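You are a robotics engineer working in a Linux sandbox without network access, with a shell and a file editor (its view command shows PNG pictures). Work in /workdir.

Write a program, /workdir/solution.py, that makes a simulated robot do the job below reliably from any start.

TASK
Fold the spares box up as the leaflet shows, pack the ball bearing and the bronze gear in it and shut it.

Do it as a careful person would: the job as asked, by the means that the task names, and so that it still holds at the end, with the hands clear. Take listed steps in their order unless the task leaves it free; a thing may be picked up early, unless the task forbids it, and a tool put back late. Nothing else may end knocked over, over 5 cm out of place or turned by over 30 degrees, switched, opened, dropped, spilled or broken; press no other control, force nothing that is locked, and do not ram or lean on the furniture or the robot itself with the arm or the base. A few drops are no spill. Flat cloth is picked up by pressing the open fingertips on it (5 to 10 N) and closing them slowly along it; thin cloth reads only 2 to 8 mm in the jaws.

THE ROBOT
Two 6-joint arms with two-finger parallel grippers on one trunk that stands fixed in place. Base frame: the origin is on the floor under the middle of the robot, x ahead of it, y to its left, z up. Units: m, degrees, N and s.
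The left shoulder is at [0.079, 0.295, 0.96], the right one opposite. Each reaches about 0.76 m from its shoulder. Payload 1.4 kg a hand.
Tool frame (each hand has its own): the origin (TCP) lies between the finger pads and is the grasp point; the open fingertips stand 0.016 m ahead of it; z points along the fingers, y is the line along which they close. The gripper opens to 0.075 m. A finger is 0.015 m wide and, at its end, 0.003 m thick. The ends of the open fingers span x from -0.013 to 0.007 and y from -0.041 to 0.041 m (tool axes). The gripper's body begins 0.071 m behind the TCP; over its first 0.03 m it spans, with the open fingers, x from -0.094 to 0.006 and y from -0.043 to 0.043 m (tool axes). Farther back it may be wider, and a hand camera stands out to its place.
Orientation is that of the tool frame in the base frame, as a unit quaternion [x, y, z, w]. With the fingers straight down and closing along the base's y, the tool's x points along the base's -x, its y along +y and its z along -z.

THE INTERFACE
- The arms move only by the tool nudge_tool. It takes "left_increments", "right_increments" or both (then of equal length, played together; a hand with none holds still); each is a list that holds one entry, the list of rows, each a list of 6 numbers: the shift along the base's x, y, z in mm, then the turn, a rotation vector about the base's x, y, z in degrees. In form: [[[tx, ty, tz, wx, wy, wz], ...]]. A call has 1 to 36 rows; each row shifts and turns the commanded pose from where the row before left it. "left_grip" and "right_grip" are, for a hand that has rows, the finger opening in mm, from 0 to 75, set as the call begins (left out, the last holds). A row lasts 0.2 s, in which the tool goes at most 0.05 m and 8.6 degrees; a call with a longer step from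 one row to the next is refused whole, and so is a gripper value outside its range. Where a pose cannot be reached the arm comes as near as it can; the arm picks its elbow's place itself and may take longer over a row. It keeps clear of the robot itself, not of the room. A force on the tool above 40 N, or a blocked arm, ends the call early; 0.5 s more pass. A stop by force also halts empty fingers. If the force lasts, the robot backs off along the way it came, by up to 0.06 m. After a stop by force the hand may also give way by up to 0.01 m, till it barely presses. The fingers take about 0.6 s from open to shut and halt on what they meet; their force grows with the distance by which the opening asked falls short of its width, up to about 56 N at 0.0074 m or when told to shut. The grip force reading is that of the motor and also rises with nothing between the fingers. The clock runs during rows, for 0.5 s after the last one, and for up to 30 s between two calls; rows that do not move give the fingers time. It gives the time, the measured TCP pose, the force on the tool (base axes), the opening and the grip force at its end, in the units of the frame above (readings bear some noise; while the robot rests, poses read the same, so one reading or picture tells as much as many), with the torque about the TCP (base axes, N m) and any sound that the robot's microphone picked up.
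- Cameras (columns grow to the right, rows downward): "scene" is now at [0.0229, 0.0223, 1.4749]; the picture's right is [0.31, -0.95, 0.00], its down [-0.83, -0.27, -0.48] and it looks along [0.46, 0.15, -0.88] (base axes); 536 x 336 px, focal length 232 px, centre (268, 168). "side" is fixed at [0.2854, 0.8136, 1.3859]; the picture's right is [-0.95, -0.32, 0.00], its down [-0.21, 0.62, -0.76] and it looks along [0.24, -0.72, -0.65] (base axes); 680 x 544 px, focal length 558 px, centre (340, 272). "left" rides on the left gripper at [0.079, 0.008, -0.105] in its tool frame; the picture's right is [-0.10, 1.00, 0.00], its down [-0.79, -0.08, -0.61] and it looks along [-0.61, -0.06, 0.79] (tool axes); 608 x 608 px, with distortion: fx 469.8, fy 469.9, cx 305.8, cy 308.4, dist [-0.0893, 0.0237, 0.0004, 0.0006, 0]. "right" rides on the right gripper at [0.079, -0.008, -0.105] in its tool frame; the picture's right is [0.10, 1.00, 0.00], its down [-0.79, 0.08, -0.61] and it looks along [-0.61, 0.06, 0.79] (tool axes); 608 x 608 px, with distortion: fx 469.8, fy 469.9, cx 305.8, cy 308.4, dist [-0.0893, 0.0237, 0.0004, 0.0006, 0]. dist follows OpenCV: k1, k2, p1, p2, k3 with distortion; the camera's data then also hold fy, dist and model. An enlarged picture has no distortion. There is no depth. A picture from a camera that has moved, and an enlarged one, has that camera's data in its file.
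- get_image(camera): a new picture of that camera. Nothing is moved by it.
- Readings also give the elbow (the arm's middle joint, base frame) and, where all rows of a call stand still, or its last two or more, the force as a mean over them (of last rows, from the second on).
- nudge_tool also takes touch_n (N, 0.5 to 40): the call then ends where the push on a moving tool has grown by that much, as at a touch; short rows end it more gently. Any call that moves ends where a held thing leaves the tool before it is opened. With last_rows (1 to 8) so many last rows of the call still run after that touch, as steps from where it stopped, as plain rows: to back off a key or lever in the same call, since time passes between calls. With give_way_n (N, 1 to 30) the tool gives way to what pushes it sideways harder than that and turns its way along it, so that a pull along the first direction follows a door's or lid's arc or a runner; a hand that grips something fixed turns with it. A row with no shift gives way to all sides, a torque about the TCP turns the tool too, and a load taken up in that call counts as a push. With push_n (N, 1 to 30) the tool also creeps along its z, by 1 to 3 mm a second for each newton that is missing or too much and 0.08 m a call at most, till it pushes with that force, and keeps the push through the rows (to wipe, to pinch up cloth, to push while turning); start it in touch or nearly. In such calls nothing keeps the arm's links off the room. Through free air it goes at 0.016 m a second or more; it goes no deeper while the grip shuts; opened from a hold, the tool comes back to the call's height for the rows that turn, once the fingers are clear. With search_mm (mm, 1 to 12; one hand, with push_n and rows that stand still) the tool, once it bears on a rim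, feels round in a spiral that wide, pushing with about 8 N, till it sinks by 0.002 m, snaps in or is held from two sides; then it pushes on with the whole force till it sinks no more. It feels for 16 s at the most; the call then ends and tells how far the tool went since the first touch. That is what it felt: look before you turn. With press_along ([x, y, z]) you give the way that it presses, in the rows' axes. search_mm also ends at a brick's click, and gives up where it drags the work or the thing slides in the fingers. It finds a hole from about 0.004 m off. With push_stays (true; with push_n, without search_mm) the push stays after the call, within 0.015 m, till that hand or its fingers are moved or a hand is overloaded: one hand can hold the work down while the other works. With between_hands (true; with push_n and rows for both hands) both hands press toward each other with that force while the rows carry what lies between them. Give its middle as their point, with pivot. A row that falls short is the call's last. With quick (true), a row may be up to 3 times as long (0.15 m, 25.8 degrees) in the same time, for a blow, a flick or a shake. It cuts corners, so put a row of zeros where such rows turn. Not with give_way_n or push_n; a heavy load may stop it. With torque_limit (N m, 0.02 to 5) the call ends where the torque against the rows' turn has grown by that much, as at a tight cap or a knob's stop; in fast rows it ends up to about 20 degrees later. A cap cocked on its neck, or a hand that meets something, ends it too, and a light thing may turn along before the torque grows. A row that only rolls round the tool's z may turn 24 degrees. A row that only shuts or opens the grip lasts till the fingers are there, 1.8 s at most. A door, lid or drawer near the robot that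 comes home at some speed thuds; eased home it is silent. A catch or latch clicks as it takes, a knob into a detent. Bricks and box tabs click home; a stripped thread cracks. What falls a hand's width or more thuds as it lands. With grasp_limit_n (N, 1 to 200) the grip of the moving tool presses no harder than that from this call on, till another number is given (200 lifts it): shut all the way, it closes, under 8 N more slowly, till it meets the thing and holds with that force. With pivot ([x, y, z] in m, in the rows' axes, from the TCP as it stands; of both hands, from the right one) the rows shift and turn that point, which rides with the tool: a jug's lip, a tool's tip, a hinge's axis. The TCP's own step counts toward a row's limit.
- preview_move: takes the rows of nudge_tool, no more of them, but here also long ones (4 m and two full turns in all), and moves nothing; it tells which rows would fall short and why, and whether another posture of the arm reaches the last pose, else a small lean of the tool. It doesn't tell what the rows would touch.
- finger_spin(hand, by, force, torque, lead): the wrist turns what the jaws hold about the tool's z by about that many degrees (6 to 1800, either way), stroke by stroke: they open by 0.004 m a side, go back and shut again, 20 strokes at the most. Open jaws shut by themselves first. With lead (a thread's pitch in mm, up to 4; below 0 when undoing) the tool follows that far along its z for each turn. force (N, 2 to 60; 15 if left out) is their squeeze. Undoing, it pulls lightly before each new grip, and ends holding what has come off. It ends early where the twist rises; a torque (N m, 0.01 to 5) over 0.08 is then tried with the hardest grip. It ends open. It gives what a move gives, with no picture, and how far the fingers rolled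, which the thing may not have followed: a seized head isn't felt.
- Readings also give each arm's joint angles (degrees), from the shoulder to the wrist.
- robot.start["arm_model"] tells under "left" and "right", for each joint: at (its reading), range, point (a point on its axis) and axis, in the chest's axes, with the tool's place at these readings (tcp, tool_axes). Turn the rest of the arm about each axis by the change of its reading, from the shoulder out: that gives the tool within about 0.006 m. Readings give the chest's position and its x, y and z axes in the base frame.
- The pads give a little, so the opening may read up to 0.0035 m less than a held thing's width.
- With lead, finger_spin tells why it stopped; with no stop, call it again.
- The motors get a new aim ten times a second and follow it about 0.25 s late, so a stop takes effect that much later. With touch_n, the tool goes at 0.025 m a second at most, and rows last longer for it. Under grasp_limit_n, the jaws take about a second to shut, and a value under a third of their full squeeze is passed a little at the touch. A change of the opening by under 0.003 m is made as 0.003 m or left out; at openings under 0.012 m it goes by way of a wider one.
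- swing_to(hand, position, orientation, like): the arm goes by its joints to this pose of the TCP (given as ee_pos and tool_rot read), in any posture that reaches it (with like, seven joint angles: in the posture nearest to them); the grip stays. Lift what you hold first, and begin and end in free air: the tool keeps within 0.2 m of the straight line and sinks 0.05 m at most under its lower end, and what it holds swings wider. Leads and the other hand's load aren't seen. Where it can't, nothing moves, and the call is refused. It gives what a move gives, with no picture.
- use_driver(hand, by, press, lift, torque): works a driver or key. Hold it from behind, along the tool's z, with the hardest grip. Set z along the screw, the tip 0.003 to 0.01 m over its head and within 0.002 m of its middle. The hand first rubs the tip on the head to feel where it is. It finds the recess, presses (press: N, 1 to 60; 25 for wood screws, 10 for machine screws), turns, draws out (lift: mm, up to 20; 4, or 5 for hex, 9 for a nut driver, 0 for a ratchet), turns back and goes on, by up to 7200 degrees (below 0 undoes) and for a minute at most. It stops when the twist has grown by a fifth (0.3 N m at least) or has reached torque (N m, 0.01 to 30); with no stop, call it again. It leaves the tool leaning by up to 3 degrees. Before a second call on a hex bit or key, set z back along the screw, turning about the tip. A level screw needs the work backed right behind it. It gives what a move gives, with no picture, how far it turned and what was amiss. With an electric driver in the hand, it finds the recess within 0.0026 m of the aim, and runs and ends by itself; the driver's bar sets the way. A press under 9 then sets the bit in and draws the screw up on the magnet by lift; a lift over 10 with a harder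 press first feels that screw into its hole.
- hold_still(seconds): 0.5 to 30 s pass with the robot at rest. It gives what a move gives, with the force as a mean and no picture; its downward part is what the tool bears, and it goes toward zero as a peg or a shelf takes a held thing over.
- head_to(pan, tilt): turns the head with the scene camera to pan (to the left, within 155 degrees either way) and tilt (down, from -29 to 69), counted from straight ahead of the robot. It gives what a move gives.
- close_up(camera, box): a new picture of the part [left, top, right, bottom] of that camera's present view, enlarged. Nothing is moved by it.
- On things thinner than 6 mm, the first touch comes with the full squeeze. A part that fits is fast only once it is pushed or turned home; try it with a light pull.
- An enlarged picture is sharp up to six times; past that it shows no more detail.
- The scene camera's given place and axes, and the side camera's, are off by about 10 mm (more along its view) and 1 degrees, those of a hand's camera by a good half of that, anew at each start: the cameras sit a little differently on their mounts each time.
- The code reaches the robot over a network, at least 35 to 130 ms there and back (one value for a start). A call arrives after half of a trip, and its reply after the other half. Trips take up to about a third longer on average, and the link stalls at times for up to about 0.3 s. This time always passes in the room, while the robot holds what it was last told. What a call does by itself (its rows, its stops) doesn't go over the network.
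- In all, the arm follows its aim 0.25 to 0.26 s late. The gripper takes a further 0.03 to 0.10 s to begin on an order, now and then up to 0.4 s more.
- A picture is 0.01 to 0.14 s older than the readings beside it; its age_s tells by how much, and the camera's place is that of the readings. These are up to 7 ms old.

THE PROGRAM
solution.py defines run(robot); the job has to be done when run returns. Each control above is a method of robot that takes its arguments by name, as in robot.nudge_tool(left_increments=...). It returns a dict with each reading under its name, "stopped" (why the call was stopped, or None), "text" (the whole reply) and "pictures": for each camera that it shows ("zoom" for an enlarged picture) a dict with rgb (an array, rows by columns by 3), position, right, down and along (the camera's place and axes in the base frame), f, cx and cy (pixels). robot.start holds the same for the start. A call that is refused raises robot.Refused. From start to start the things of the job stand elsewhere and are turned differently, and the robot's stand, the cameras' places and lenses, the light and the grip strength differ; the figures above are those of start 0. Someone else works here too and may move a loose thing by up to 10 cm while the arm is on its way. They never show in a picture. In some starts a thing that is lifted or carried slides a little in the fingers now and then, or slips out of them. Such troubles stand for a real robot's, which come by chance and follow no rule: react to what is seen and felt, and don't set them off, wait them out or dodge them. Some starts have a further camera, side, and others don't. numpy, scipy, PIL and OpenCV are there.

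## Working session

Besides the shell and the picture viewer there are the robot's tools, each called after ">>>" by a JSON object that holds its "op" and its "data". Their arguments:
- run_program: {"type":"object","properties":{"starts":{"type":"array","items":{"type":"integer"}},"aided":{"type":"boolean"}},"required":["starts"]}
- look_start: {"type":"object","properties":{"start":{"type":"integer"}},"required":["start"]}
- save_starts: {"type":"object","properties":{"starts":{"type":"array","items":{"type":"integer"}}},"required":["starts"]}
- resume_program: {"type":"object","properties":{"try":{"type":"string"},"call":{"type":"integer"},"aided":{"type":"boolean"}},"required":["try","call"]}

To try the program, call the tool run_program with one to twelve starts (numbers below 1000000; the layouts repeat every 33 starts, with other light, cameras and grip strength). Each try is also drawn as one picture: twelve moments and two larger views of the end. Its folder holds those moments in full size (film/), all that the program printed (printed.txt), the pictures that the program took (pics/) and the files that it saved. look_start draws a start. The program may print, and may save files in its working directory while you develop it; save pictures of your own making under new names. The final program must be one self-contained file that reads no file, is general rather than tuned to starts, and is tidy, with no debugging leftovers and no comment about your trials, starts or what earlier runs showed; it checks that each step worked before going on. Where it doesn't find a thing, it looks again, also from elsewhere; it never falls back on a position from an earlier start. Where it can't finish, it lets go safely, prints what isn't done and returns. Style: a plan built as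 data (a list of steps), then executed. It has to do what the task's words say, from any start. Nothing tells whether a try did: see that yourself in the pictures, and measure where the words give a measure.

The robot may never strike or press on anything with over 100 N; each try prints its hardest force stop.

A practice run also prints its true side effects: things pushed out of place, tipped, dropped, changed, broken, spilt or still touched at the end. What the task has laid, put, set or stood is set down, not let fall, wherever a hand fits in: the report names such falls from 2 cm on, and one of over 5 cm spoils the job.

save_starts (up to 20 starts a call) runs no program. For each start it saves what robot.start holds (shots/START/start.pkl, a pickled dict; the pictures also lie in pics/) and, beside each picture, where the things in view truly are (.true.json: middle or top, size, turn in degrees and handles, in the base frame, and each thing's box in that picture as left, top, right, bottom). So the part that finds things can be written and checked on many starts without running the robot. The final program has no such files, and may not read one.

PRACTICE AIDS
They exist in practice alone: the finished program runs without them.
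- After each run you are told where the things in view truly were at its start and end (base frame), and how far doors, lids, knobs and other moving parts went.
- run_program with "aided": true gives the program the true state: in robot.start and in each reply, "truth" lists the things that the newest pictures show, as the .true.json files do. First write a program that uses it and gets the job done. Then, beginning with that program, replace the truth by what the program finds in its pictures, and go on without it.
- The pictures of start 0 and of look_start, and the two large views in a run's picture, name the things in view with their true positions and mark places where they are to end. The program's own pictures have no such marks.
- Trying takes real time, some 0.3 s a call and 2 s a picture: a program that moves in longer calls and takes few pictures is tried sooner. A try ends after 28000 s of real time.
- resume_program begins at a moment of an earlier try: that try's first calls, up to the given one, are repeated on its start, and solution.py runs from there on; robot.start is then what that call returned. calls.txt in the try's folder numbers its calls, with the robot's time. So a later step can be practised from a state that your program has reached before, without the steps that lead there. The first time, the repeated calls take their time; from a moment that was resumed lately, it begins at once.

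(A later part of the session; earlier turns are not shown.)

```bash
cd /workdir; cat dev/h_job.py
```

```text
# ---------------------------------------------------------------- looking, and placing the work

# Poses from which a hand's camera sights the flat blank: shift along x and y, height, heading, lean along x and y.
SIGHTS = ((0, 0, 110, 20, -10, -10), (-20, 40, 70, 60, -10, -15), (10, -70, 80, -10, -15, 0), (-60, 0, 60, 90, 0, -15),
          (30, 0, 60, 90, -20, -20), (-40, -30, 60, -30, 0, 0), (-40, 0, 50, 30, 0, -10), (20, 30, 60, 10, -25, 10))
LATCHED = {"front wall": 89, "wall top": 92, "inner wall": 86} | dict.fromkeys(SIDES + FRONT_EARS, 89)
THINGS_ZONE = vec(200, -520, 0), vec(700, 60, 20)
# Where the box is best worked on: which point of its long axis, at which x, and pairs of its skew and that point's y.
Station = namedtuple("Station", "anchor x skews")
FLAT = Station(0, 410, ((25, 35), (0, 0), (-25, -35)))
TRAY = Station(0, 400, ((25, 35), (-25, -35)))
LID = Station(193, 400, ((32, 40), (-32, -40)))
SHUT = Station(0, 415, ((-10, -40),))


class Bench(Hands):
    """Keeps track of the box and the things by sight, and brings the box to where the hands can work on it."""

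    def __init__(self, rig):
        super().__init__(rig)
        self.tints, self.station, self.agreement, self.bent = None, None, 0, set()

    def survey(self, pan):
        """Find the flat blank, the things and the free table, and correct the head camera by the blank's known shape."""
        rig, flat = self.rig, Box((0, 0), 0)
        self.park(poses=AWAY)
        rig.turn_head(pan)
        self.tints = np.nanpercentile(Overhead(rig.scene, (330, -350), (600, 400), 4).tint, (25, 94))
        self.box = self.searched(rig.scene, flat, range(0, 360, 6))
        if self.locate_head():
            self.find_things()
            self.table = Table(rig.scene, self.tints, self.box, self.things.values())
        self.park()

    def searched(self, view, box, yaws):
        return Likeness(Overhead(view, (130, -450), (850, 650), 4), self.tints, box).placed(box, yaws)

    def close_view(self, *boxes):
        corners = np.concatenate([corners_of(box) for box in boxes])
        view = self.rig.scene_view(corners.min(0) - [25, 35, 0], corners.max(0) + [0, 35, 0])
        shadow = view.p + (corners - view.p) * view.p[2] / (view.p[2] - corners[:, 2:])
        return view, shadow.min(0) - 35, shadow.max(0) + 35

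    def outline(self):
        points, ways = outline_points()
        return self.box.centre + points @ rot_z(self.box.yaw).T, ways @ rot_z(self.box.yaw).T

    def locate_head(self):
        """Take the head camera's height and tilt from the flat blank; its place over the table and its heading stay."""
        scene, (view, low, high) = self.rig.scene, self.close_view(self.box)
        self.box = Likeness(Overhead(view, low, high), self.tints, self.box).refined(self.box, [], (2, 1))
        if locate_camera(view, *self.outline(), (self.box.centre - view.p) @ view.R, (12, 8, 4, 3, 3, 3)) is None:
            return False
        turn = -rotvec(view.R @ scene.R.T)[2]
        box = Box(scene.p + rot_z(turn) @ (self.box.centre - view.p), self.box.yaw + turn)
        scene.p, scene.R = view.p, view.R = vec(*scene.p[:2], view.p[2]), rot_z(turn) @ view.R
        likeness = Likeness(Overhead(view, low, high), self.tints, box)
        self.box = likeness.refined(box, [], (1, 0.5, 0.5))
        return likeness.agreement(self.box) > 0.35

    def look(self, expected):
        """See where the box is and how it is folded, after a move that was to leave it as expected. If it is not
        found there, search the table for it, and then once more with the hands out of the way."""
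        old, turn = self.box, wrap(expected.yaw - self.box.yaw)
        touched = [name for name in PANELS if expected.angles[name] != old.angles[name]]
        self.bent |= set(touched)
        most = {name: max(old.angles[name], expected.angles[name]) for name in PANELS}
        starts = [Box(expected.centre, expected.yaw, old.toward(expected, share).angles) for share in ((1, 0.5, 0) if touched else (1,))]
        fits = [self.fitted(starts, [old], np.arange(-9 - max(turn, 0), 10 - min(turn, 0), 3), touched, most)]
        for poses, enough in ((PARKED, 0.5), (AWAY, 0.44)):
            if max(fit[0] for fit in fits) < enough:
                self.park(poses=poses)
                found = self.searched(self.rig.scene_view(), starts[len(starts) // 2], old.yaw + np.arange(-90, 91, 6))
                fits.append(self.fitted([Box(found.centre, found.yaw, start.angles) for start in starts], [], range(-9, 10, 3), touched, most))
                self.park()
        self.agreement, self.box = max(fits, key=lambda fit: fit[0])
        if self.agreement < 0.36:
            raise Failed("the box cannot be made out")

    def fitted(self, starts, others, turns, touched, most):
        """The best fit to a new picture, from several guesses, and how well the picture bears it out."""
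        def loose(box):
            return [name for name in PANELS if name in self.bent and not (box.angles["front wall"] > 80 and name in LATCHED)]

        view, low, high = self.close_view(*starts, *others)
        coarse, fine = [Overhead(view, low, high, step) for step in (2, 1)]
        tints, fits = np.nanpercentile(fine.tint, (25, 94)), []
        for start in starts:
            likeness, free = Likeness(coarse, tints, start, self.things.values(), most), loose(start)
            box = max(start, likeness.placed(start, start.yaw + np.array(turns)), key=likeness.score)
            for names in (touched, free):
                box = likeness.scanned(likeness.refined(box, [], (1, 0.5)), [name for name in free if name in names])
            box = likeness.refined(box, free, (2, 1))
            fits.append((likeness.score(box) - 30 * len(fits), box, start))
        _, box, start = max(fits, key=lambda fit: fit[0])
        likeness, free = Likeness(fine, tints, start, self.things.values(), most), loose(box)
        box = box.folded(LATCHED if box.angles["front wall"] > 80 else {})
        box = likeness.refined(likeness.scanned(likeness.refined(box, free, (1, 1, 0.5)), free), free, (1, 0.5, 0.5))
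        return likeness.agreement(box), box

    def sees(self, name, view, low, high):
        return find_thing(view, name, np.nanpercentile(Overhead(view, low - 90, high + 90, 4).tint, (35, 94)), low, high)

    def find_things(self):
        """Look for both things where they were, round the box and all over the table, with the hands in two postures."""
        missing = list(THINGS)
        for poses in (AWAY, PARKED):
            self.park(poses=poses)
            zones = [(self.box.centre - [130, 130, 0], self.box.centre + [130, 130, 20])] * (self.table is not None and self.latched())
            for low, high in [THINGS_ZONE, *zones, (vec(200, -60, 0), vec(700, 380, 20))]:
                view = self.rig.scene_view(low, high)
                for name in list(missing):
                    if (place := find_thing(view, name, self.tints, low, high)) is not None:
                        self.things[name] = place + CARD * EZ * self.inside(place, 70)
                        missing.remove(name)
                if not missing:
                    return self.park()
        self.park()
        raise Failed("the " + " and the ".join(missing) + " cannot be seen")

    def inside(self, place, within):
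        return np.abs(rot_z(-self.box.yaw) @ (place - self.box.centre) - 3 * EY)[:2].max() < within

    def calibrate(self, poses):
        """Learn where the hands truly are from their cameras' pictures of the flat blank."""
        box, counts = self.box, {side: len(arm.sightings) for side, arm in self.rig.arms.items()}
        for (side, arm), way in zip(self.rig.arms.items(), (-1, 1)):
            axis = np.array([box.at("base", 0, y, 0) for y in range(-100, 201, 20)])
            anchor = axis[norm(axis - vec(420, -20 * way, 0)).argmin()]
            for x, y, z, heading, *lean in poses:
                R = down(way * heading, vec(lean[0], way * lean[1], 0))
                places = anchor + vec(x, way * y, z) + np.outer(range(0, 161, 40), unit((arm.points[0] - anchor) * [1, 1, 0]))
                ways = self.ways(side, [(places, R)] * 3, 75, [box] * 3, (), merit=vec(1, 0.8, 0.6, 0.4, 0.3))
                if len(ways.score) and ways.score[0] > 0.2:
                    self.enter(side, ways.path(0)[0], 75)
                    self.rig.settle(side)
                    view = self.rig.hand_view(side)
                    self.rig.sight(side, view, *self.outline())
                    if arm.tips_seen is None:
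                        self.rig.sight_fingertips(side, view)
                    arm.calibrate()
                    arm.goal = None
            self.park(side)
        self.look(box)
        if moved(box, self.box) > 3:
            for side, arm in self.rig.arms.items():
                del arm.sightings[counts[side]:]
                arm.calibrate()

    def calibrated(self, count):
        return all(len(arm.sightings) >= count and arm.tips_seen for arm in self.rig.arms.values())

    def clearance(self, box):
        points = box.points()
        return min([self.table.room(points).min()] + [norm((points - place)[:, :2]).min() - 30
                                                      for place in self.things.values() if not self.inside(place, 70)])

    def places(self, station):
        """Free places for the box, the likeliest first, and none too like an earlier one."""
        way = np.sign(cosd(self.box.yaw))
        skews = np.arange(-75, 76, 12.5) if self.standing() else [wrap(way * (self.box.yaw - 90) + 90)]
        x, y, skew = grid(range(340, 541, 15), range(-105, 106, 35), skews)
        yaw = 90 + way * (skew - 90)
        centres = vecs(x, way * y, 0) - station.anchor * rot_z(yaw)[..., 1]
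        cost = (np.abs(x - station.x) / 30 + np.min([np.abs(skew - a) / 15 + np.abs(y - b) / 70 for a, b in station.skews], 0)
                + norm(centres - self.box.centre) / 400 + np.abs(wrap(yaw - self.box.yaw)) / 90)
        cost[centres[:, 0] < self.table.front + 72] = np.inf
        while np.isfinite(cost[k := cost.argmin()]):
            box = Box(centres[k], yaw[k], self.box.angles)
            cost[k] = np.inf
            if self.clearance(box) > 14:
                cost += 2 * ((np.abs(x - x[k]) < 20) & (np.abs(y - y[k]) < 40) & (np.abs(skew - skew[k]) < 15))
                yield box

    def best_place(self, station, plan):
        """The place for the box at which a job rates best, with that rating."""
        here, best = self.box, (-9, self.box)
        try:
            for self.box in list(islice(self.places(station), 24)):
                best = max(best, (plan().score, self.box), key=lambda pair: pair[0])
                if best[0] > 0.85:
                    break
        finally:
            self.box = here
        return best

    def shift(self, target):
        """Slide the box to another place, in several goes if need be. It can only be turned by a standing side."""
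        for _ in range(5):
            here = self.box
            target = Box(target.centre, target.yaw if self.standing() else here.yaw, here.angles)
            if norm(target.centre - here.centre) < 10 and abs(wrap(target.yaw - here.yaw)) < 4:
                return
            least = min(self.clearance(here), 12) - 3
            for shares in ((1, 1), (1, 0.5), (0.5, 0.5), (1, 0), (0.5, 0), (0, 1), (0, 0.5)):
                goal = here.toward(target, *shares)
                if (moved(here, goal) > 8 and all(self.clearance(here.toward(goal, share)) > least for share in np.linspace(0.2, 1, 5))
                        and (choice := self.plan_slide(goal)).score > 0.2):
                    break
            else:
                return
            packed = any(self.inside(place, 70) for place in self.things.values())
            self.attempt(self.slide, choice)
            self.look(goal)
            if packed:
                self.find_things()
            if moved(here, self.box) < 4:
                return

    def attempt(self, act, choice):
        try:
            act(choice)
        except Failed as trouble:
            print("Trouble:", trouble)
            self.shun(choice)
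            self.withdraw()

    def prepared(self, plan, station):
        """The way to do a job, after bringing the box to a better place for it if that is needed."""
        for _ in range(3):
            fresh, self.station = station is not self.station, station
            choice = Choice() if fresh else plan()
            if choice.score > 0.65:
                return choice
            score, target = self.best_place(station, plan)
            if score < choice.score + 0.15:
                return choice
            self.shift(target)
        return plan()

    def aside(self, place):
        return place[1] < max(-375, self.table.end + 105)

    def aside_routes(self, name):
        """Ways for a thing to the free table at the right, low over the flat blank."""
        start, others = self.things[name], [place for other, place in self.things.items() if other != name]
        places = vecs(*grid(np.arange(max(self.table.front + 50, 290), 560, 20), range(-430, -330, 20)), 0)
        free = [place for place in places[np.argsort(norm(places - vec(340, -450, 0)))]
                if self.aside(place + 12 * EY) and self.table.room(place[None])[0] > 55 and all(norm(place - other) > 85 for other in others)]
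        return [[start, start + 26 * EZ, (start + place) / 2 + 26 * EZ, place + 26 * EZ, place] for place in free[:7:3]]

    def packing_routes(self, name):
        """Ways for a thing into the box: low over the table, straight or along the lid, and up only to pass the wall."""
        start, box = self.things[name], self.box
        others = [place for other, place in self.things.items() if other != name]
        places = [box.at("base", x, y, CARD) for y in (2, 24, -20) for x in (30, -30)]
        near = box.centre + unit((start - box.centre) * [1, 1, 0]) * min(150, norm(start - box.centre))
        lanes = [((start + near) / 2, near)] + [(box.at("base", x, 290, 0), box.at("base", x, 40, 0)) for x in (150, -150, 128, -128)
                                                if (start - box.centre) @ rot_z(box.yaw)[:, 1] > 120]
        low = 60 if norm(start - box.centre) < 150 else 26
        return [[start, start + low * EZ, far + low * EZ, near + low * EZ, near + 60 * EZ, place + 57 * EZ, place]
                for place in [place for place in places if all(norm(place - other) > 56.5 for other in others)][:2]
                for far, near in lanes if min(far[0], near[0]) > min(self.table.front + 15, start[0] - 1)]


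# ---------------------------------------------------------------- the plan

# A move is planned, and then done with that plan; it is to leave some creases at these angles.
Move = namedtuple("Move", "plan act angles station", defaults=(None, None))
# A step is tried till it is done. move gives the next move from the moves so far; first are steps to see to before each.
Step = namedtuple("Step", "title done move tries needed first", defaults=(True, ()))


def build_plan(bench):
    def angle(name):
        return bench.box.angles[name]

    def unplanned(act):
        return Move(lambda: Choice(1), lambda _: act())

    def pinch(name, station):
        return Move(partial(bench.plan_pinch, name), partial(bench.pinch, name), {name: angle(name) + 8}, station)

    def fold(name, top, dwell, rest, station):
        angles = {panel: angle(panel) - 15 for panel in carried(name) if dwell > 1}
        return Move(partial(bench.plan_fold, name, top), partial(bench.fold, name, top, dwell), angles | {name: rest}, station)

    def fold_up(title, which, top, dwell, rest, least, station):
        """Pinch a flat panel till a finger fits under its edge, then fold it so far over that it springs back to rest."""
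        def move(past):
            name, pinched = which(), [move.act.func == bench.pinch for move in past]
            strokes = len(list(takewhile(bool, pinched[::-1])))
            low = strokes < 3 and bench.box.edge_height(name) < 12 - 1.2 * strokes
            if low or (past and not strokes and angle(name) < min(LOW_FOLD, least - 14)):
                return pinch(name, station)
            return fold(name, top + 3 * (bool(past) and angle(name) > least - 14), dwell, rest, station)

        return Step(f"fold the {title}", lambda: angle(which()) >= least, move, 20)

    def roll(past):
        if past and past[-1].act == bench.roll and bench.box.edge_height("inner wall") < 15:
            return pinch("wall top", TRAY)
        return Move(bench.plan_roll, bench.roll, LATCHED, TRAY)

    def side(rank):
        return sorted(SIDES, key=lambda name: bench.box.crease(name)[0][0])[rank]

    def carry(name, routes, station):
        def act(choice):
            bench.attempt(partial(bench.take, name, partial(bench.sees, name)), choice)
            bench.find_things()

        return lambda past: Move(lambda: bench.plan_take(name, routes(name)), act, {}, station)

    def near_side_jobs():
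        return min(bench.plan_pinch(side(0)), bench.plan_fold(side(0), 150), key=lambda choice: choice.score)._replace(side=None)

    def recalibrate(_):
        bench.locate_head()
        bench.calibrate(SIGHTS[1:])

    def lid_jobs():
        lifted = bench.plan_lift()
        if lifted.score < 0.6:
            return lifted
        box, bench.box = bench.box, bench.box.folded({"back wall": 34})
        score, bench.box = bench.plan_shut().score, box
        return lifted._replace(score=min(lifted.score, max(score, 0.3)))

    ears = [Step(f"turn in the {name}", lambda name=name: angle(name) >= 78,
                 lambda past, name=name: Move(partial(bench.plan_ear, name), bench.fold_ear, {name: 90, PANELS[name][0]: 81}, TRAY), 5)
            for name in FRONT_EARS + BACK_EARS]
    upright = [Step(f"set the {name} upright", lambda name=name: angle(name) >= 85,
                    lambda past, name=name: fold(name, 97, 1, 89, TRAY), 2, False) for name in SIDES]
    lift = Step("raise the back wall", lambda: angle("back wall") + angle("lid") / 2 >= 26,
                lambda past: Move(lid_jobs, bench.lift_lid, {"back wall": 34, "lid": 2}, SHUT), 4)
    shut = {"back wall": 89, "lid": 92, "lid flap": 86} | dict.fromkeys(BACK_EARS + WINGS, 90)
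    return [
        Step("find the box and the parts", lambda: bench.table is not None,
             lambda past: unplanned(lambda: bench.survey((0, 20, -15)[len(past)])), 3),
        Step("sight the blank with both hands", lambda: bench.calibrated(2),
             lambda past: unplanned(lambda: bench.calibrate(SIGHTS[3 * len(past) % 6:][:3])), 3, False),
        *[Step(f"put the {name} aside", lambda name=name: bench.aside(bench.things[name]), carry(name, bench.aside_routes, None), 4)
          for name in THINGS],
        Step("sight the blank in the middle", lambda: bench.station is not None and bench.calibrated(7),
             lambda past: Move(near_side_jobs, recalibrate, None, FLAT), 3),
        fold_up("near side", partial(side, 0), 150, 25, 88, 84, FLAT),
        fold_up("far side", partial(side, 1), 154, 25, 88, 85, TRAY),
        *ears,
        Step("bend the wall top", lambda: bench.box.edge_height("wall top") > 10, lambda past: pinch("wall top", TRAY), 3, False),
        Step("roll the front wall over the ears", bench.latched, roll, 9, first=[*ears[:2], *upright]),
        Step("press the tabs home", lambda: bench.rig.clicks >= 2,
             lambda past: Move(partial(bench.plan_seat, (0, 42, -42)[len(past)]), bench.seat, {}, TRAY), 3, False),
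        *[fold_up(name, partial(str, name), 160, 22, 95, 86, LID) for name in WINGS],
        fold_up("lid flap", lambda: "lid flap", 110, 1, 60, 48, LID),
        lift,
        *[Step(f"pack the {name}", lambda name=name: bench.inside(bench.things[name], 41), carry(name, bench.packing_routes, SHUT), 5)
          for name in THINGS],
        Step("shut the lid", lambda: angle("back wall") > 80 and angle("back wall") + angle("lid") > 173 and angle("lid flap") > 50,
             lambda past: Move(bench.plan_shut, bench.shut, shut, SHUT), 4),
    ]


def execute(bench, step):
    """Try a step till it is seen to be done. Tells whether it is."""
    past, bench.shunned = [], []
    while not step.done() and len(past) < step.tries:
        shunned = bench.shunned
        for earlier in step.first:
            execute(bench, earlier)
        move, bench.shunned = step.move(past), shunned
        past.append(move)
        choice = bench.prepared(move.plan, move.station) if move.station else move.plan()
        if choice.score <= 0:
            print("Trouble: no way was found to", step.title)
            break
        before = bench.box
        bench.attempt(move.act, choice)
        if move.angles is not None:
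            bench.look(before.folded(move.angles))
        if move.angles and all(abs(bench.box.angles[name] - before.angles[name]) < 3 for name in move.angles):
            bench.shun(choice)
    return step.done()


def run(robot):
    bench = Bench(Rig(robot))
    plan = build_plan(bench)
    try:
        while plan and (execute(bench, plan[0]) or not plan[0].needed):
            del plan[0]
    except (Failed, robot.Refused) as trouble:
        print("Trouble:", trouble)
        with suppress(Failed, robot.Refused):
            bench.withdraw()
    print("Not done: " + "; ".join(step.title for step in plan) if plan else "The box is folded, packed and shut.")
```

```bash
cd /workdir; cat dev/f_plan.py; cat off.py; cat /tmp/a.py
```

```text
# ---------------------------------------------------------------- choosing how to hold the hands

# A finger by height over its tip: where its sloping edge lies along the tool's x, and how thick it is.
FIN_HEIGHT, FIN_EDGE, FIN_THICK = np.array([(0, -5.5, 2.5), (16, -20, 6), (26, -30, 8), (36, -40, 12), (56, -62, 21), (71, -95, 27)]).T
FIN_FRONT = 6.5
PARKED = {"left": (vec(290, 330, 190), down(0, (-20, 0, 0))), "right": (vec(290, -330, 190), down(0, (-20, 0, 0)))}
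AWAY = {"left": (vec(240, 430, 190), down(25, (-20, 0, 0))), "right": (vec(260, -340, 270), down(0, (-35, 0, 0)))}
TRAVEL = np.c_[[0.3, 0.45, 0.6, 0.73, 0.86]]      # shares of the way from the parked posture at which the room is checked
HOLDS = np.array([down(heading, lean * vec(cosd(way), sind(way), 0)) for heading in range(0, 360, 15)
                  for lean in (0, 12, 24, 36, 48) for way in range(0, 360, 30) if lean or not way])

FINGER_SKIN = np.array([(x, way * np.interp(h, FIN_HEIGHT, FIN_THICK), -h) for h in range(0, 56, 3) for way in (-1, 1)
                        for x in np.linspace(FIN_FRONT, np.interp(h, FIN_HEIGHT, FIN_EDGE), 4 + h // 3)], np.float32)


def finger_points(gap=0, step=2):
    """Points along the fingers' edges, from the middle of the fingertips in the tool's axes."""
    h = np.r_[0:30:step, 30:71:5]
    edge, thick = np.interp(h, FIN_HEIGHT, FIN_EDGE), np.interp(h, FIN_HEIGHT, FIN_THICK)
    return np.concatenate([vecs(x, way * (gap / 2 + thick), -h) for x in (FIN_FRONT, edge) for way in (-1, 1)])


def lowest(R, gap=0):
    """The hand's lowest point, from the middle of the fingertips."""
    points = finger_points(gap) @ inverse(R)
    weight = np.exp(points[..., 2].min(-1, keepdims=True) - points[..., 2]) ** 3
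    return (points * weight[..., None]).sum(-2) / weight.sum(-1)[..., None]


def hand_distances(p, R, gap, points):
    """For each pose, how near the fingers and the gripper's body come to these points."""
    X = inverse(R).astype(np.float32) @ points.T.astype(np.float32) - turned(inverse(R), p).astype(np.float32)[..., None]
    x, y, h = X[:, 0], np.abs(X[:, 1]), -X[:, 2]
    body = np.maximum(np.maximum(np.abs(x + 45) - 53, y - 44), np.abs(h - 98) - 27)
    y -= gap / 2
    near = (x < FIN_FRONT + 12) & (y > -12) & (y < 20 + h / 3) & (h > -12) & (h < 83)
    x, y, h, fingers = x[near], y[near], h[near], np.full_like(body, 12)
    fingers[near] = np.max([x - FIN_FRONT, 0.74 * (np.interp(h, FIN_HEIGHT, FIN_EDGE) - x),
                            y - np.interp(h, FIN_HEIGHT, FIN_THICK), -y, -h, h - 71], 0)
    return fingers.min(1), body.min(1)


def rating(marks):
    return marks.min(0) + 0.1 * marks.mean(0) - 0.1


class Ways:
    """Possible paths of one hand, rated: 1 is ample room everywhere, below 0 won't do.

    A path begins and ends in free air. p, R and load run over the paths and their waypoints; gaps and boxes give
    the opening and the box's state at each waypoint; the fingers may touch the panels named in touched; the rest
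    of the arm keeps farther off by spare."""

    def __init__(self, arm, scene, p, R, load, gaps, boxes, touched, merit=1, keep=150, spare=0):
        count, length = p.shape[:2]
        R, load = np.broadcast_to(R, (count, length, 3, 3)), np.broadcast_to(load, (count, length, 6))
        gaps, merit = np.broadcast_to(gaps, length), np.broadcast_to(merit, count)
        on_table = np.where((load[..., 2] < -5) & (p[..., 2] < 12), p[..., 0], np.inf).min(1)
        merit = np.minimum(merit, (on_table - scene.table.front - 4) / 10)
        index = np.flatnonzero(merit > 0)
        for k in (length // 2, 1):
            index = index[arm.margin(arm.solve(p[index, k], R[index, k], 1)) > 0]
        q = arm.solve(p[index], R[index], 2)
        forced = q + arm.yielding(q, load[index])
        marks = [merit[index], (np.minimum(arm.margin(q), arm.margin(forced)).min(1) - 4) / 14,
                 (MOST_LAG - arm.lag(q, forced - q).max(1)) / 15]
        marks = np.minimum(marks + [np.full(len(q), 1.3)], 1.3)
        park = arm.solve(*PARKED[arm.side])
        postures = np.concatenate([park + TRAVEL * (q[:, :1] - park), q, park + TRAVEL[::-1] * (q[:, -1:] - park)], 1)
        stages = [(k + len(TRAVEL), gaps[i], scene.obstacles(boxes[i], touched if 0 < k < length - 1 else ()))
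                  for k in sorted(range(-len(TRAVEL), length + len(TRAVEL)), key=lambda k: abs(k - length / 2))
                  for i in [np.clip(k, 0, length - 1)]]
        order, best = np.argsort(-rating(marks)), np.zeros(0, int)
        for first in range(0, min(len(order), 1200), 200):
            batch = order[first:first + 200]
            bar = np.clip(rating(marks[:, best[-1]]), -0.3, 0.9) if len(best) == keep else -0.3
            for k, gap, obstacles in stages:
                batch = batch[rating(marks[:, batch]) > bar]
                if len(batch):
                    marks[-1, batch] = np.minimum(marks[-1, batch], self.clearance(arm, scene, postures[batch, k], gap, obstacles, spare))
            best = np.r_[best, batch]
            best = best[np.argsort(-rating(marks[:, best]))[:keep]]
            if len(best) == keep and rating(marks[:, best[-1]]) > 0.9:
                break
        self.side, self.index, self.score, self.marks = arm.side, index[best], rating(marks[:, best]), marks.T[best]
        self.p, self.R, self.load = p[self.index], R[self.index], load[self.index]
        self.balls = arm.balls(*arm.chain(np.concatenate([q[best], forced[best, 1:-1], postures[best][:, [2, 4, -5, -3]]], 1)), gaps.max())

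    @staticmethod
    def clearance(arm, scene, q, gap, obstacles, spare):
        p, R, axes, points = arm.true_chain(q)
        balls = arm.balls(p, R, axes, points)
        fingers = finger_points(gap)
        marks = [((balls[..., 2] - RADII).min(1) - 6) / 12, (scene.table.room(balls) - RADII).min(1) / 20,
                 (p[:, 2] + (R[:, 2] @ fingers[fingers[:, 2] < -20].T).min(1) - 4) / 6]
        for points, finger_room in zip(obstacles, (2.5, -20)):
            if len(points):
                fingers, body = hand_distances(p, R, gap, points)
                rest = cKDTree(points).query(balls[:, 10:], distance_upper_bound=80)[0] - RADII[10:]
                marks += [(fingers - finger_room) / 6, (body - 4 - spare) / 10, (rest.min(1) - 8 - spare) / 15]
        return np.min(marks, 0)

    def path(self, i):
        return list(zip(self.p[i], self.R[i], self.load[i]))


def best_pair(holder, worker):
    """The best paths of a hand that holds still and one that works: their rating and their numbers."""
    best, length = (-9, 0, 0), holder.p.shape[1]
    still = holder.balls[:, [length - 2, 2 * length - 3]]
    rooms = cKDTree(still.reshape(-1, 3)).query(worker.balls, distance_upper_bound=175)[0] - WIDE_RADII
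    owner, _, kind = np.nonzero(rooms < 105)
    balls = worker.balls[rooms < 105].astype(np.float32)
    for n, i in enumerate(np.argsort(np.arange(len(holder.score)) % 7, kind="stable")):
        if best[0] > 0.9 or n > 60:
            break
        if holder.score[i] <= best[0]:
            continue
        rest = worker.score[owner] > best[0]
        own, others = still[i].reshape(-1, 3).astype(np.float32), balls[rest]
        squares = dot(own, own)[:, None] + np.einsum("ij,ij->i", others, others) - 2 * own @ others.T
        room = (np.sqrt(np.abs(squares)) - np.tile(WIDE_RADII, 2).astype(np.float32)[:, None]).min(0) - WIDE_RADII[kind[rest]]
        score = np.minimum(worker.score, holder.score[i])
        np.minimum.at(score, owner[rest][room < 35], (room[room < 35] - 8) / 20)
        if score.max() > best[0]:
            best = score.max(), i, score.argmax()
    return best


"""offline: load a saved rig for IK checks"""
import sys,os
os.chdir('/tmp')
src=''.join(open('/workdir/'+f).read() for f in open('/workdir/env.sh').read().split('"')[1].split())
exec(src)
class Dummy:
    start={'text':''}
def rig_of(path):
    return load('/workdir/runs/'+path+'.pkl',Dummy())[0]
def desc(path):
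    p,R,_=path[len(path)//2]; z=-R[:,2]
    return 'hd%4.0f lean%3.0f az%4.0f'%(np.degrees(np.arctan2(-R[1,0],-R[0,0])),leaning(R),np.degrees(np.arctan2(z[1],z[0])))
exec(open('/workdir/dev/x_dbg.py').read())
exec(open('/workdir/off.py').read())
for f,name in (('095_start51/k0861','ball bearing'),('095_start35/k1086','bronze gear'),('095_start40/k1103','ball bearing'),('095_start78/k1061','ball bearing')):
    B,_=rig_of(f); B.rig.robot=None; t=time.time()
    c=B.plan_take(name,B.packing_routes(name)); print(f,c.score,c.side,c.side and desc(c.path),'%.1fs'%(time.time()-t),B.box.centre,B.box.yaw)
    arm=B.rig.arms[c.side or "left"]; pts=B.obstacles(B.box,[name])[0]
    for (p0,R0,_),(p1,R1,_) in (zip(c.path[2:-3:7],c.path[9:-2:7]) if c.side else ()):
        o=[]
        for t in np.linspace(0,1,7):
            p=p0+t*(p1-p0); R=rot(t*rotvec(R1@R0.T))@R0; q=arm.solve(p[None],R[None]); P,RR,ax,pp=arm.true_chain(q); balls=arm.balls(P,RR,ax,pp)
            a,b=hand_distances(P,RR,53,pts); r=cKDTree(pts).query(balls[0,10:])[0]-RADII[10:]
            foot=p+R@PAD; th=np.where(pts[:,2]>p[2]-8,norm((pts-foot)[:,:2]),99).min()-27
            o.append('f%.0f b%.0f r%.0f t%.0f'%(a[0],b[0],r.min(),th))
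        print('  ',((p0-B.box.centre)@rot_z(B.box.yaw)).round(),' | '.join(o))
```

```bash
cd /workdir; sed -n 270,500p dev/g_ops.py
```

```text
            rig.follow(side, path[-2:-1], most=2)
            rig.go(side, path[-2])
            rig.grip(side, 26)
            rig.go(side, path[-1])
        else:
            self.enter(side, path[0], 75)
            rig.go(side, (path[1][0] + 7 * EZ, path[1][1]), within=2)
            rig.go(side, path[1][:2], path[1], speed=14)
            rig.go(side, *path[2:-1], speed=50)
            p, R, load = path[-2]
            for _ in range(2):
                behind = (p - rig.arms[side].pose()[0]) * [1, 1, 0]
                if norm(behind) > 4:
                    load = load + push(min(0.2, 3 / norm(behind)) * behind)
                    rig.go(side, (p, R, load))
            p, R = rig.arms[side].pose()
            rig.go(side, (p, R, push(-DRAG * EZ)), (p, R), (p + 8 * EZ, R), path[-1])
        self.park(side)

    # ---- picking a flat panel off the table

    @staticmethod
    def middle(name):
        return 13 * PANELS[name][2][0] * ("wing" in name)

    def pinch_holds(self, name):
        """Places along a crease, and level hands that close across it."""
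        s, heading, lean = grid((0, 8, -8) if name == "wall top" else (0, 22, -22), (90, -90), (-8, -4, 0, 4, 8))
        level = self.box.crease(name)[1] @ rot(vecs(lean, 0, 0)) @ rot_z(heading) @ down(0)
        return s + self.middle(name), level, 1.2 - np.abs(lean) / 25 - np.abs(s) / 200

    def pinches(self, side, name, top):
        s, level, merit = self.pinch_holds(name)
        ways = [spanning(self.box, name, s, level, angle, force) for angle, force in ((0, 14), (top / 2, 10), (top, 5))]
        boxes = [self.box.folded({name: angle}) for angle in (0, 0, top / 2, top, top / 2)]
        return self.ways(side, [backed(ways[0])] + ways + [backed(ways[0], 80)], span(name) + vec(10, 0, 0, 0, 20), boxes,
                         carried(name) + FRONT_EARS * (name == "wall top"), merit=merit, keep=1)

    def tighten(self, side, least, steps):
        """Shut the jaws in their smallest steps till they squeeze."""
        arm = self.rig.arms[side]
        for _ in range(steps):
            if arm.squeeze < least:
                self.rig.grip(side, arm.opening - 3.05, rows=2)
        return arm.squeeze > 2

    def plan_pinch(self, name):
        """The more the hand can roll, the better. The choice's second part is that angle."""
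        def rolled(top):
            choice = self.alone(lambda side: self.pinches(side, name, top))
            return choice._replace(score=min(choice.score + 0.3 * (choice.score > 0.3), (top - 10) / 36), second=top)

        return best_of(map(rolled, (52, 44, 38, 33, 28, 24)), 0.77)

    def lift_edge(self, side, name, s, level, top):
        """Pinch a flat panel between a finger pressed behind its crease and one at its edge, and turn it up.
        The finger keeps well off the narrow wall top, for the crease that gives first stays the softer one."""
        rig, arm, margin = self.rig, self.rig.arms[side], 3.5 * (name == "wall top")
        gap = span(name) + margin

        def at(angle, force=0, rise=0, shift=0):
            return spanning(self.box, name, s, level, angle, force, rise, shift - margin / 2)

        rig.go(side, at(0, rise=max(4, self.box.edge_height(name)), shift=-3), within=1.5, grip=gap + 18, grasp_limit_n=200)
        with suppress(Failed):
            rig.go(side, at(0, shift=-3), at(0, 9, shift=-3), speed=12)
            for opening in gap + vec(12.6, 7.3, 2):
                rig.go(side, at(0, 9, shift=-5), grip=opening)
            shift = (arm.pose()[0] - at(0)[0]) @ self.box.crease(name)[1][:, 0]
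            rig.go(side, at(0, 20, shift=shift), speed=12)
            held = self.tighten(side, 4, 3)
            for angle, force, least in ((2, 20, 11), (13, 19, 7), (28, 17, 5), (top, 27 - top / 3, 0)):
                if held:
                    rig.go(side, at(angle, force, shift=shift), speed=30)
                    held = self.tighten(side, least, 1)
        p, R = arm.pose()
        rig.go(side, (p + 3 * EZ, R), rest=1, grip=gap + 6)
        rig.go(side, (p + 14 * EZ, R), at(0, rise=32), grip=gap + 10)

    def pinch(self, name, choice):
        s, level = [part[choice.number] for part in self.pinch_holds(name)[:2]]
        self.enter(choice.side, choice.path[0], span(name) + 18)
        self.lift_edge(choice.side, name, s, level, choice.second)
        self.rig.go(choice.side, choice.path[-1])
        self.park(choice.side)

    # ---- folding a panel over

    def folds(self, side, name, top):
        """Ways to push a panel whose edge is off the table over to this angle, and to let it come back."""
        R, s, start = HOLDS, self.middle(name), self.box.angles[name]
        if start < LOW_FOLD:
            start = np.clip(start, np.degrees(np.arcsin(10 / span(name))), 22)
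        bite = min(span(name) * sind(start) - 1, 16)
        angles = [start, *np.linspace(start + 16, top, 2 + int((top - start) / 22)), 0.75 * top, SPRING * top - 15]
        boxes = [self.box.folded({name: angle}) for angle in angles]
        first, overhang = pushing(boxes[0], name, name, bite, s, R)
        ways = [(first[0] + 6 * self.box.crease(name)[1][:, 0], R)]
        for box, angle in zip(boxes[1:], angles[1:]):
            moment = 0.85 * bending(name, start, angle)
            thrust = moment / span(name) / np.tan(np.radians(np.clip(angle + 12 - overhang, 20, 90)))
            ways.append(pushing(box, name, name, np.interp(angle, (55, 95), (bite, 13)), s, R, moment, thrust[:, None])[0])
        ways = [backed(ways[0])] + ways[:-2] + [way[:2] for way in ways[-2:]] + [backed(ways[-1], 60, 3)]
        return self.ways(side, ways, 0, boxes[:1] + boxes + [self.box.folded({name: SPRING * top})], carried(name),
                         merit=np.minimum(np.minimum(start + 8 - overhang, 3 * (bite - 3)) / 12, 1.3 - leaning(R) / 80))

    def plan_fold(self, name, top):
        parent, crease, out, _ = PANELS[name]
        depth = 130 if "side" in name else 122
        along = vec(-out[1], out[0])
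        spots = [crease + (self.middle(name) + s) * along - far * vec(*out) for s in (0, 25, -25) for far in (depth, depth - 14)]
        boxes = [self.box, self.box.folded({name: 90})]
        return self.pair(lambda side: self.holds(side, spots, boxes, 17), lambda side: self.folds(side, name, top))

    def fold(self, name, top, dwell, choice):
        _, side, path, _, hold = choice
        rig = self.rig
        self.press(other(side), hold)
        self.enter(side, path[0], 0)
        rig.go(side, path[1], within=1.5)
        for last, way in zip(path[1:], path[2:-3]):
            rig.insist(side, way, unit(way[0] - last[0]), speed=30, most=4)
        p, R, load = path[-4]
        inward, force = self.box.folded({name: top}).panel(name)[1][:, 2], load
        for _ in range(5 * (dwell > 1)):
            behind = (p - rig.arms[side].pose()[0]) @ inward
            if behind > 1:
                force = force + push(min(0.3 * behind, 2) * inward)
                rig.follow(side, [(p, R, force)], most=5)
        rig.go(side, (p, R, 0.6 * force))
        rig.wait(dwell)
        rig.arms[side].trim = np.zeros(6)
        rig.go(side, *path[-3:])
        self.park(side)
        self.lift(other(side), hold)

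    # ---- the ears and the front wall

    def ear_sweeps(self, side, name, top):
        """Ways to push an ear round with the shut fingers, so low down at first that its wall stays as it is."""
        wall, start = PANELS[name][0], self.box.angles[name]
        angles = [start - 14, *np.linspace(start + 16, top, 6), 0.8 * top, SPRING * top - 14]
        boxes = [self.box.folded({name: angle, wall: self.box.angles[wall] + 14 * min(cosd(angle), 0)}) for angle in angles]
        ways, merit, length = [], [1.3 - leaning(HOLDS) / 100], extent(name)[0]
        above = [(55 * box.panel(wall)[1][:, 0]) for box in (boxes[0], boxes[-1])]
        for box, angle in zip(boxes, angles):
            origin, axes = box.panel(name)
            up = np.sign(axes[2, 1])
            r, h, n = np.moveaxis(FINGER_SKIN @ (inverse(HOLDS) @ axes).astype(np.float32), -1, 0)
            r, h = r + length - 11, h * up + 10
            lead = n - 2 * np.max([r - length, h - 43, 0.9 * (h - 33) + 0.45 * (r - length), 0 * r], 0)
            weight = np.exp(lead - lead.max(1, keepdims=True))
            r, h = [(part * weight).sum(1) / weight.sum(1) for part in (r, h)]
            p = origin + vecs(length - 11, -13 * up, -CARD / 2 - lead.max(1)) @ axes.T
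            p += np.maximum(8 - p[:, 2:] - lowest_corner(HOLDS)[:, 2:], 0) * up * axes[:, 1]
            ways.append((p, HOLDS, push(85 / r[:, None] * axes[:, 2] * (0 < len(ways) < 7))))
            merit += [(r - 22) / 10, (0.85 - h / r * cosd(max(angle, 0))) / 0.3]
        return self.ways(side, [(ways[0][0] + above[0], HOLDS)] + ways + [(ways[-1][0] + above[1], HOLDS)], 0,
                         [self.box] * 2 + boxes[1:] + [self.box.folded({name: SPRING * top})], [name] + carried("front wall"),
                         merit=np.min(merit, 0))

    def plan_ear(self, name):
        spots = [(x, -np.sign(PANELS[name][1][1]) * far) for x in (0, 40, -40) for far in (40, 100)]
        return self.pair(lambda side: self.holds(side, spots, [self.box]), lambda side: self.ear_sweeps(side, name, 145))

    def fold_ear(self, choice):
        _, side, path, _, hold = choice
        rig = self.rig
        self.press(other(side), hold)
        self.enter(side, path[0], 0)
        rig.settle(side, within=2.5)
        rig.go(side, path[1], within=2)
        for way in path[2:-3]:
            rig.follow(side, [way], most=3)
        rig.wait(15)
        rig.arms[side].trim = np.zeros(6)
        rig.go(side, *path[-3:])
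        self.park(side)
        self.lift(other(side), hold)

    def front_hands(self):
        """Places along the front crease, and hands that close across it, by how far they lean outward."""
        s, heading, slant = grid((0, 10, -10), (90, -90), np.arange(-12, 13, 6))
        axes = self.box.crease("front wall")[1]
        return (s, lambda lean: axes @ rot(vecs(0, lean, 0)) @ rot(vecs(slant, 0, 0)) @ rot_z(heading) @ down(0),
                1.25 - np.abs(slant) / 40 - np.abs(s) / 100)

    def front_box(self, wall, top, inner):
        return self.box.folded({"front wall": wall, "wall top": top, "inner wall": inner})

    def roll_stages(self):
        """The stages of RAISING and TURNING that are still ahead. A wall that has sprung back curled is pushed upright
        by the outer finger instead."""
        wall, top, inner = [self.box.angles[name] for name in carried("front wall")]
        if (curl := top + inner) > 78:
            righting = [(39 * cosd(angle), 1 + 39 * sind(angle), 75, 30, (force, 0))
                        for angle, force in zip(np.linspace(wall, 90, 3), (0.5, 2.5, 4))]
            return [], [*righting, (0, 40, 55, 30, (4, 0)), (0, 40, 37, 30, (4, 1)), (0, 37, 34, 20, (3, 3)), *TURNING[3:]]
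        top, inner = vec(top, max(inner, 10 - top)) * 45 / max(curl, 45)
        return [((angles[0], top + angles[1], inner + 1.4 * angles[2]), *rest)
                for angles, *rest in (RAISING[:-1] if curl > 35 else RAISING) if angles[0] > wall + 6], TURNING

    def roll_gaps(self):
        return [stage[2] for stages in self.roll_stages() for stage in stages]

    def front_rolls(self, side):
        """Ways to push the front wall up, turn the inner wall over the ears, shut the jaws on both and press on their top."""
        s, hand, merit = self.front_hands()
        origin, axes = self.box.crease("front wall")
        (raising, turning), gaps, boxes, ways = self.roll_stages(), self.roll_gaps(), [], []
        for angles, overlap, gap, lean, (inward, downward) in raising:
            boxes.append(self.front_box(*angles))
            way = pushing(boxes[-1], "inner wall", "front wall", overlap, s, hand(lean), gap=gap)[0]
            ways.append((*way[:2], push(-inward * axes[:, 0] - downward * EZ)))
        for out, high, gap, lean, (inward, downward) in turning:
            boxes.append(self.front_box(90, 65, np.interp(high, (28, 44), (110, 15))))
            middle = vecs(out + CARD / 2 - gap / 2 * cosd(lean), s, high - CARD / 2 + gap / 2 * sind(lean))
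            ways.append((origin + middle @ axes.T, hand(lean), push(-inward * axes[:, 0] - downward * EZ)))
        p, R = ways[0][:2]
        if raising:
            overlap = min(14, self.box.at("inner wall", 0, -170, 0)[2] - 2)
            p = pushing(self.box, "inner wall", "front wall", overlap, s, R, gap=gaps[0])[0][0]
        first = p + (7 * unit(axes[:, 0] + (gaps[0] > 0) * EZ) if raising else 16 * axes[:, 0]), R
        p, R = ways[-1][:2]
        corner = lowest(R)
        top = p - (p + corner)[:, 2:] * EZ + WALL_HEIGHT * EZ, R, push(-20 * EZ, corner)
        return self.ways(side, [backed(first), first] + ways + [top, backed(top, 40)], gaps[:1] * 2 + gaps + [0, 0],
                         [self.box] * 2 + boxes + boxes[-1:] * 2, carried("front wall") + FRONT_EARS, merit=merit)

    def plan_roll(self):
        spots = [(x, y) for x in (0, 30, -30) for y in (30, 50)]
```

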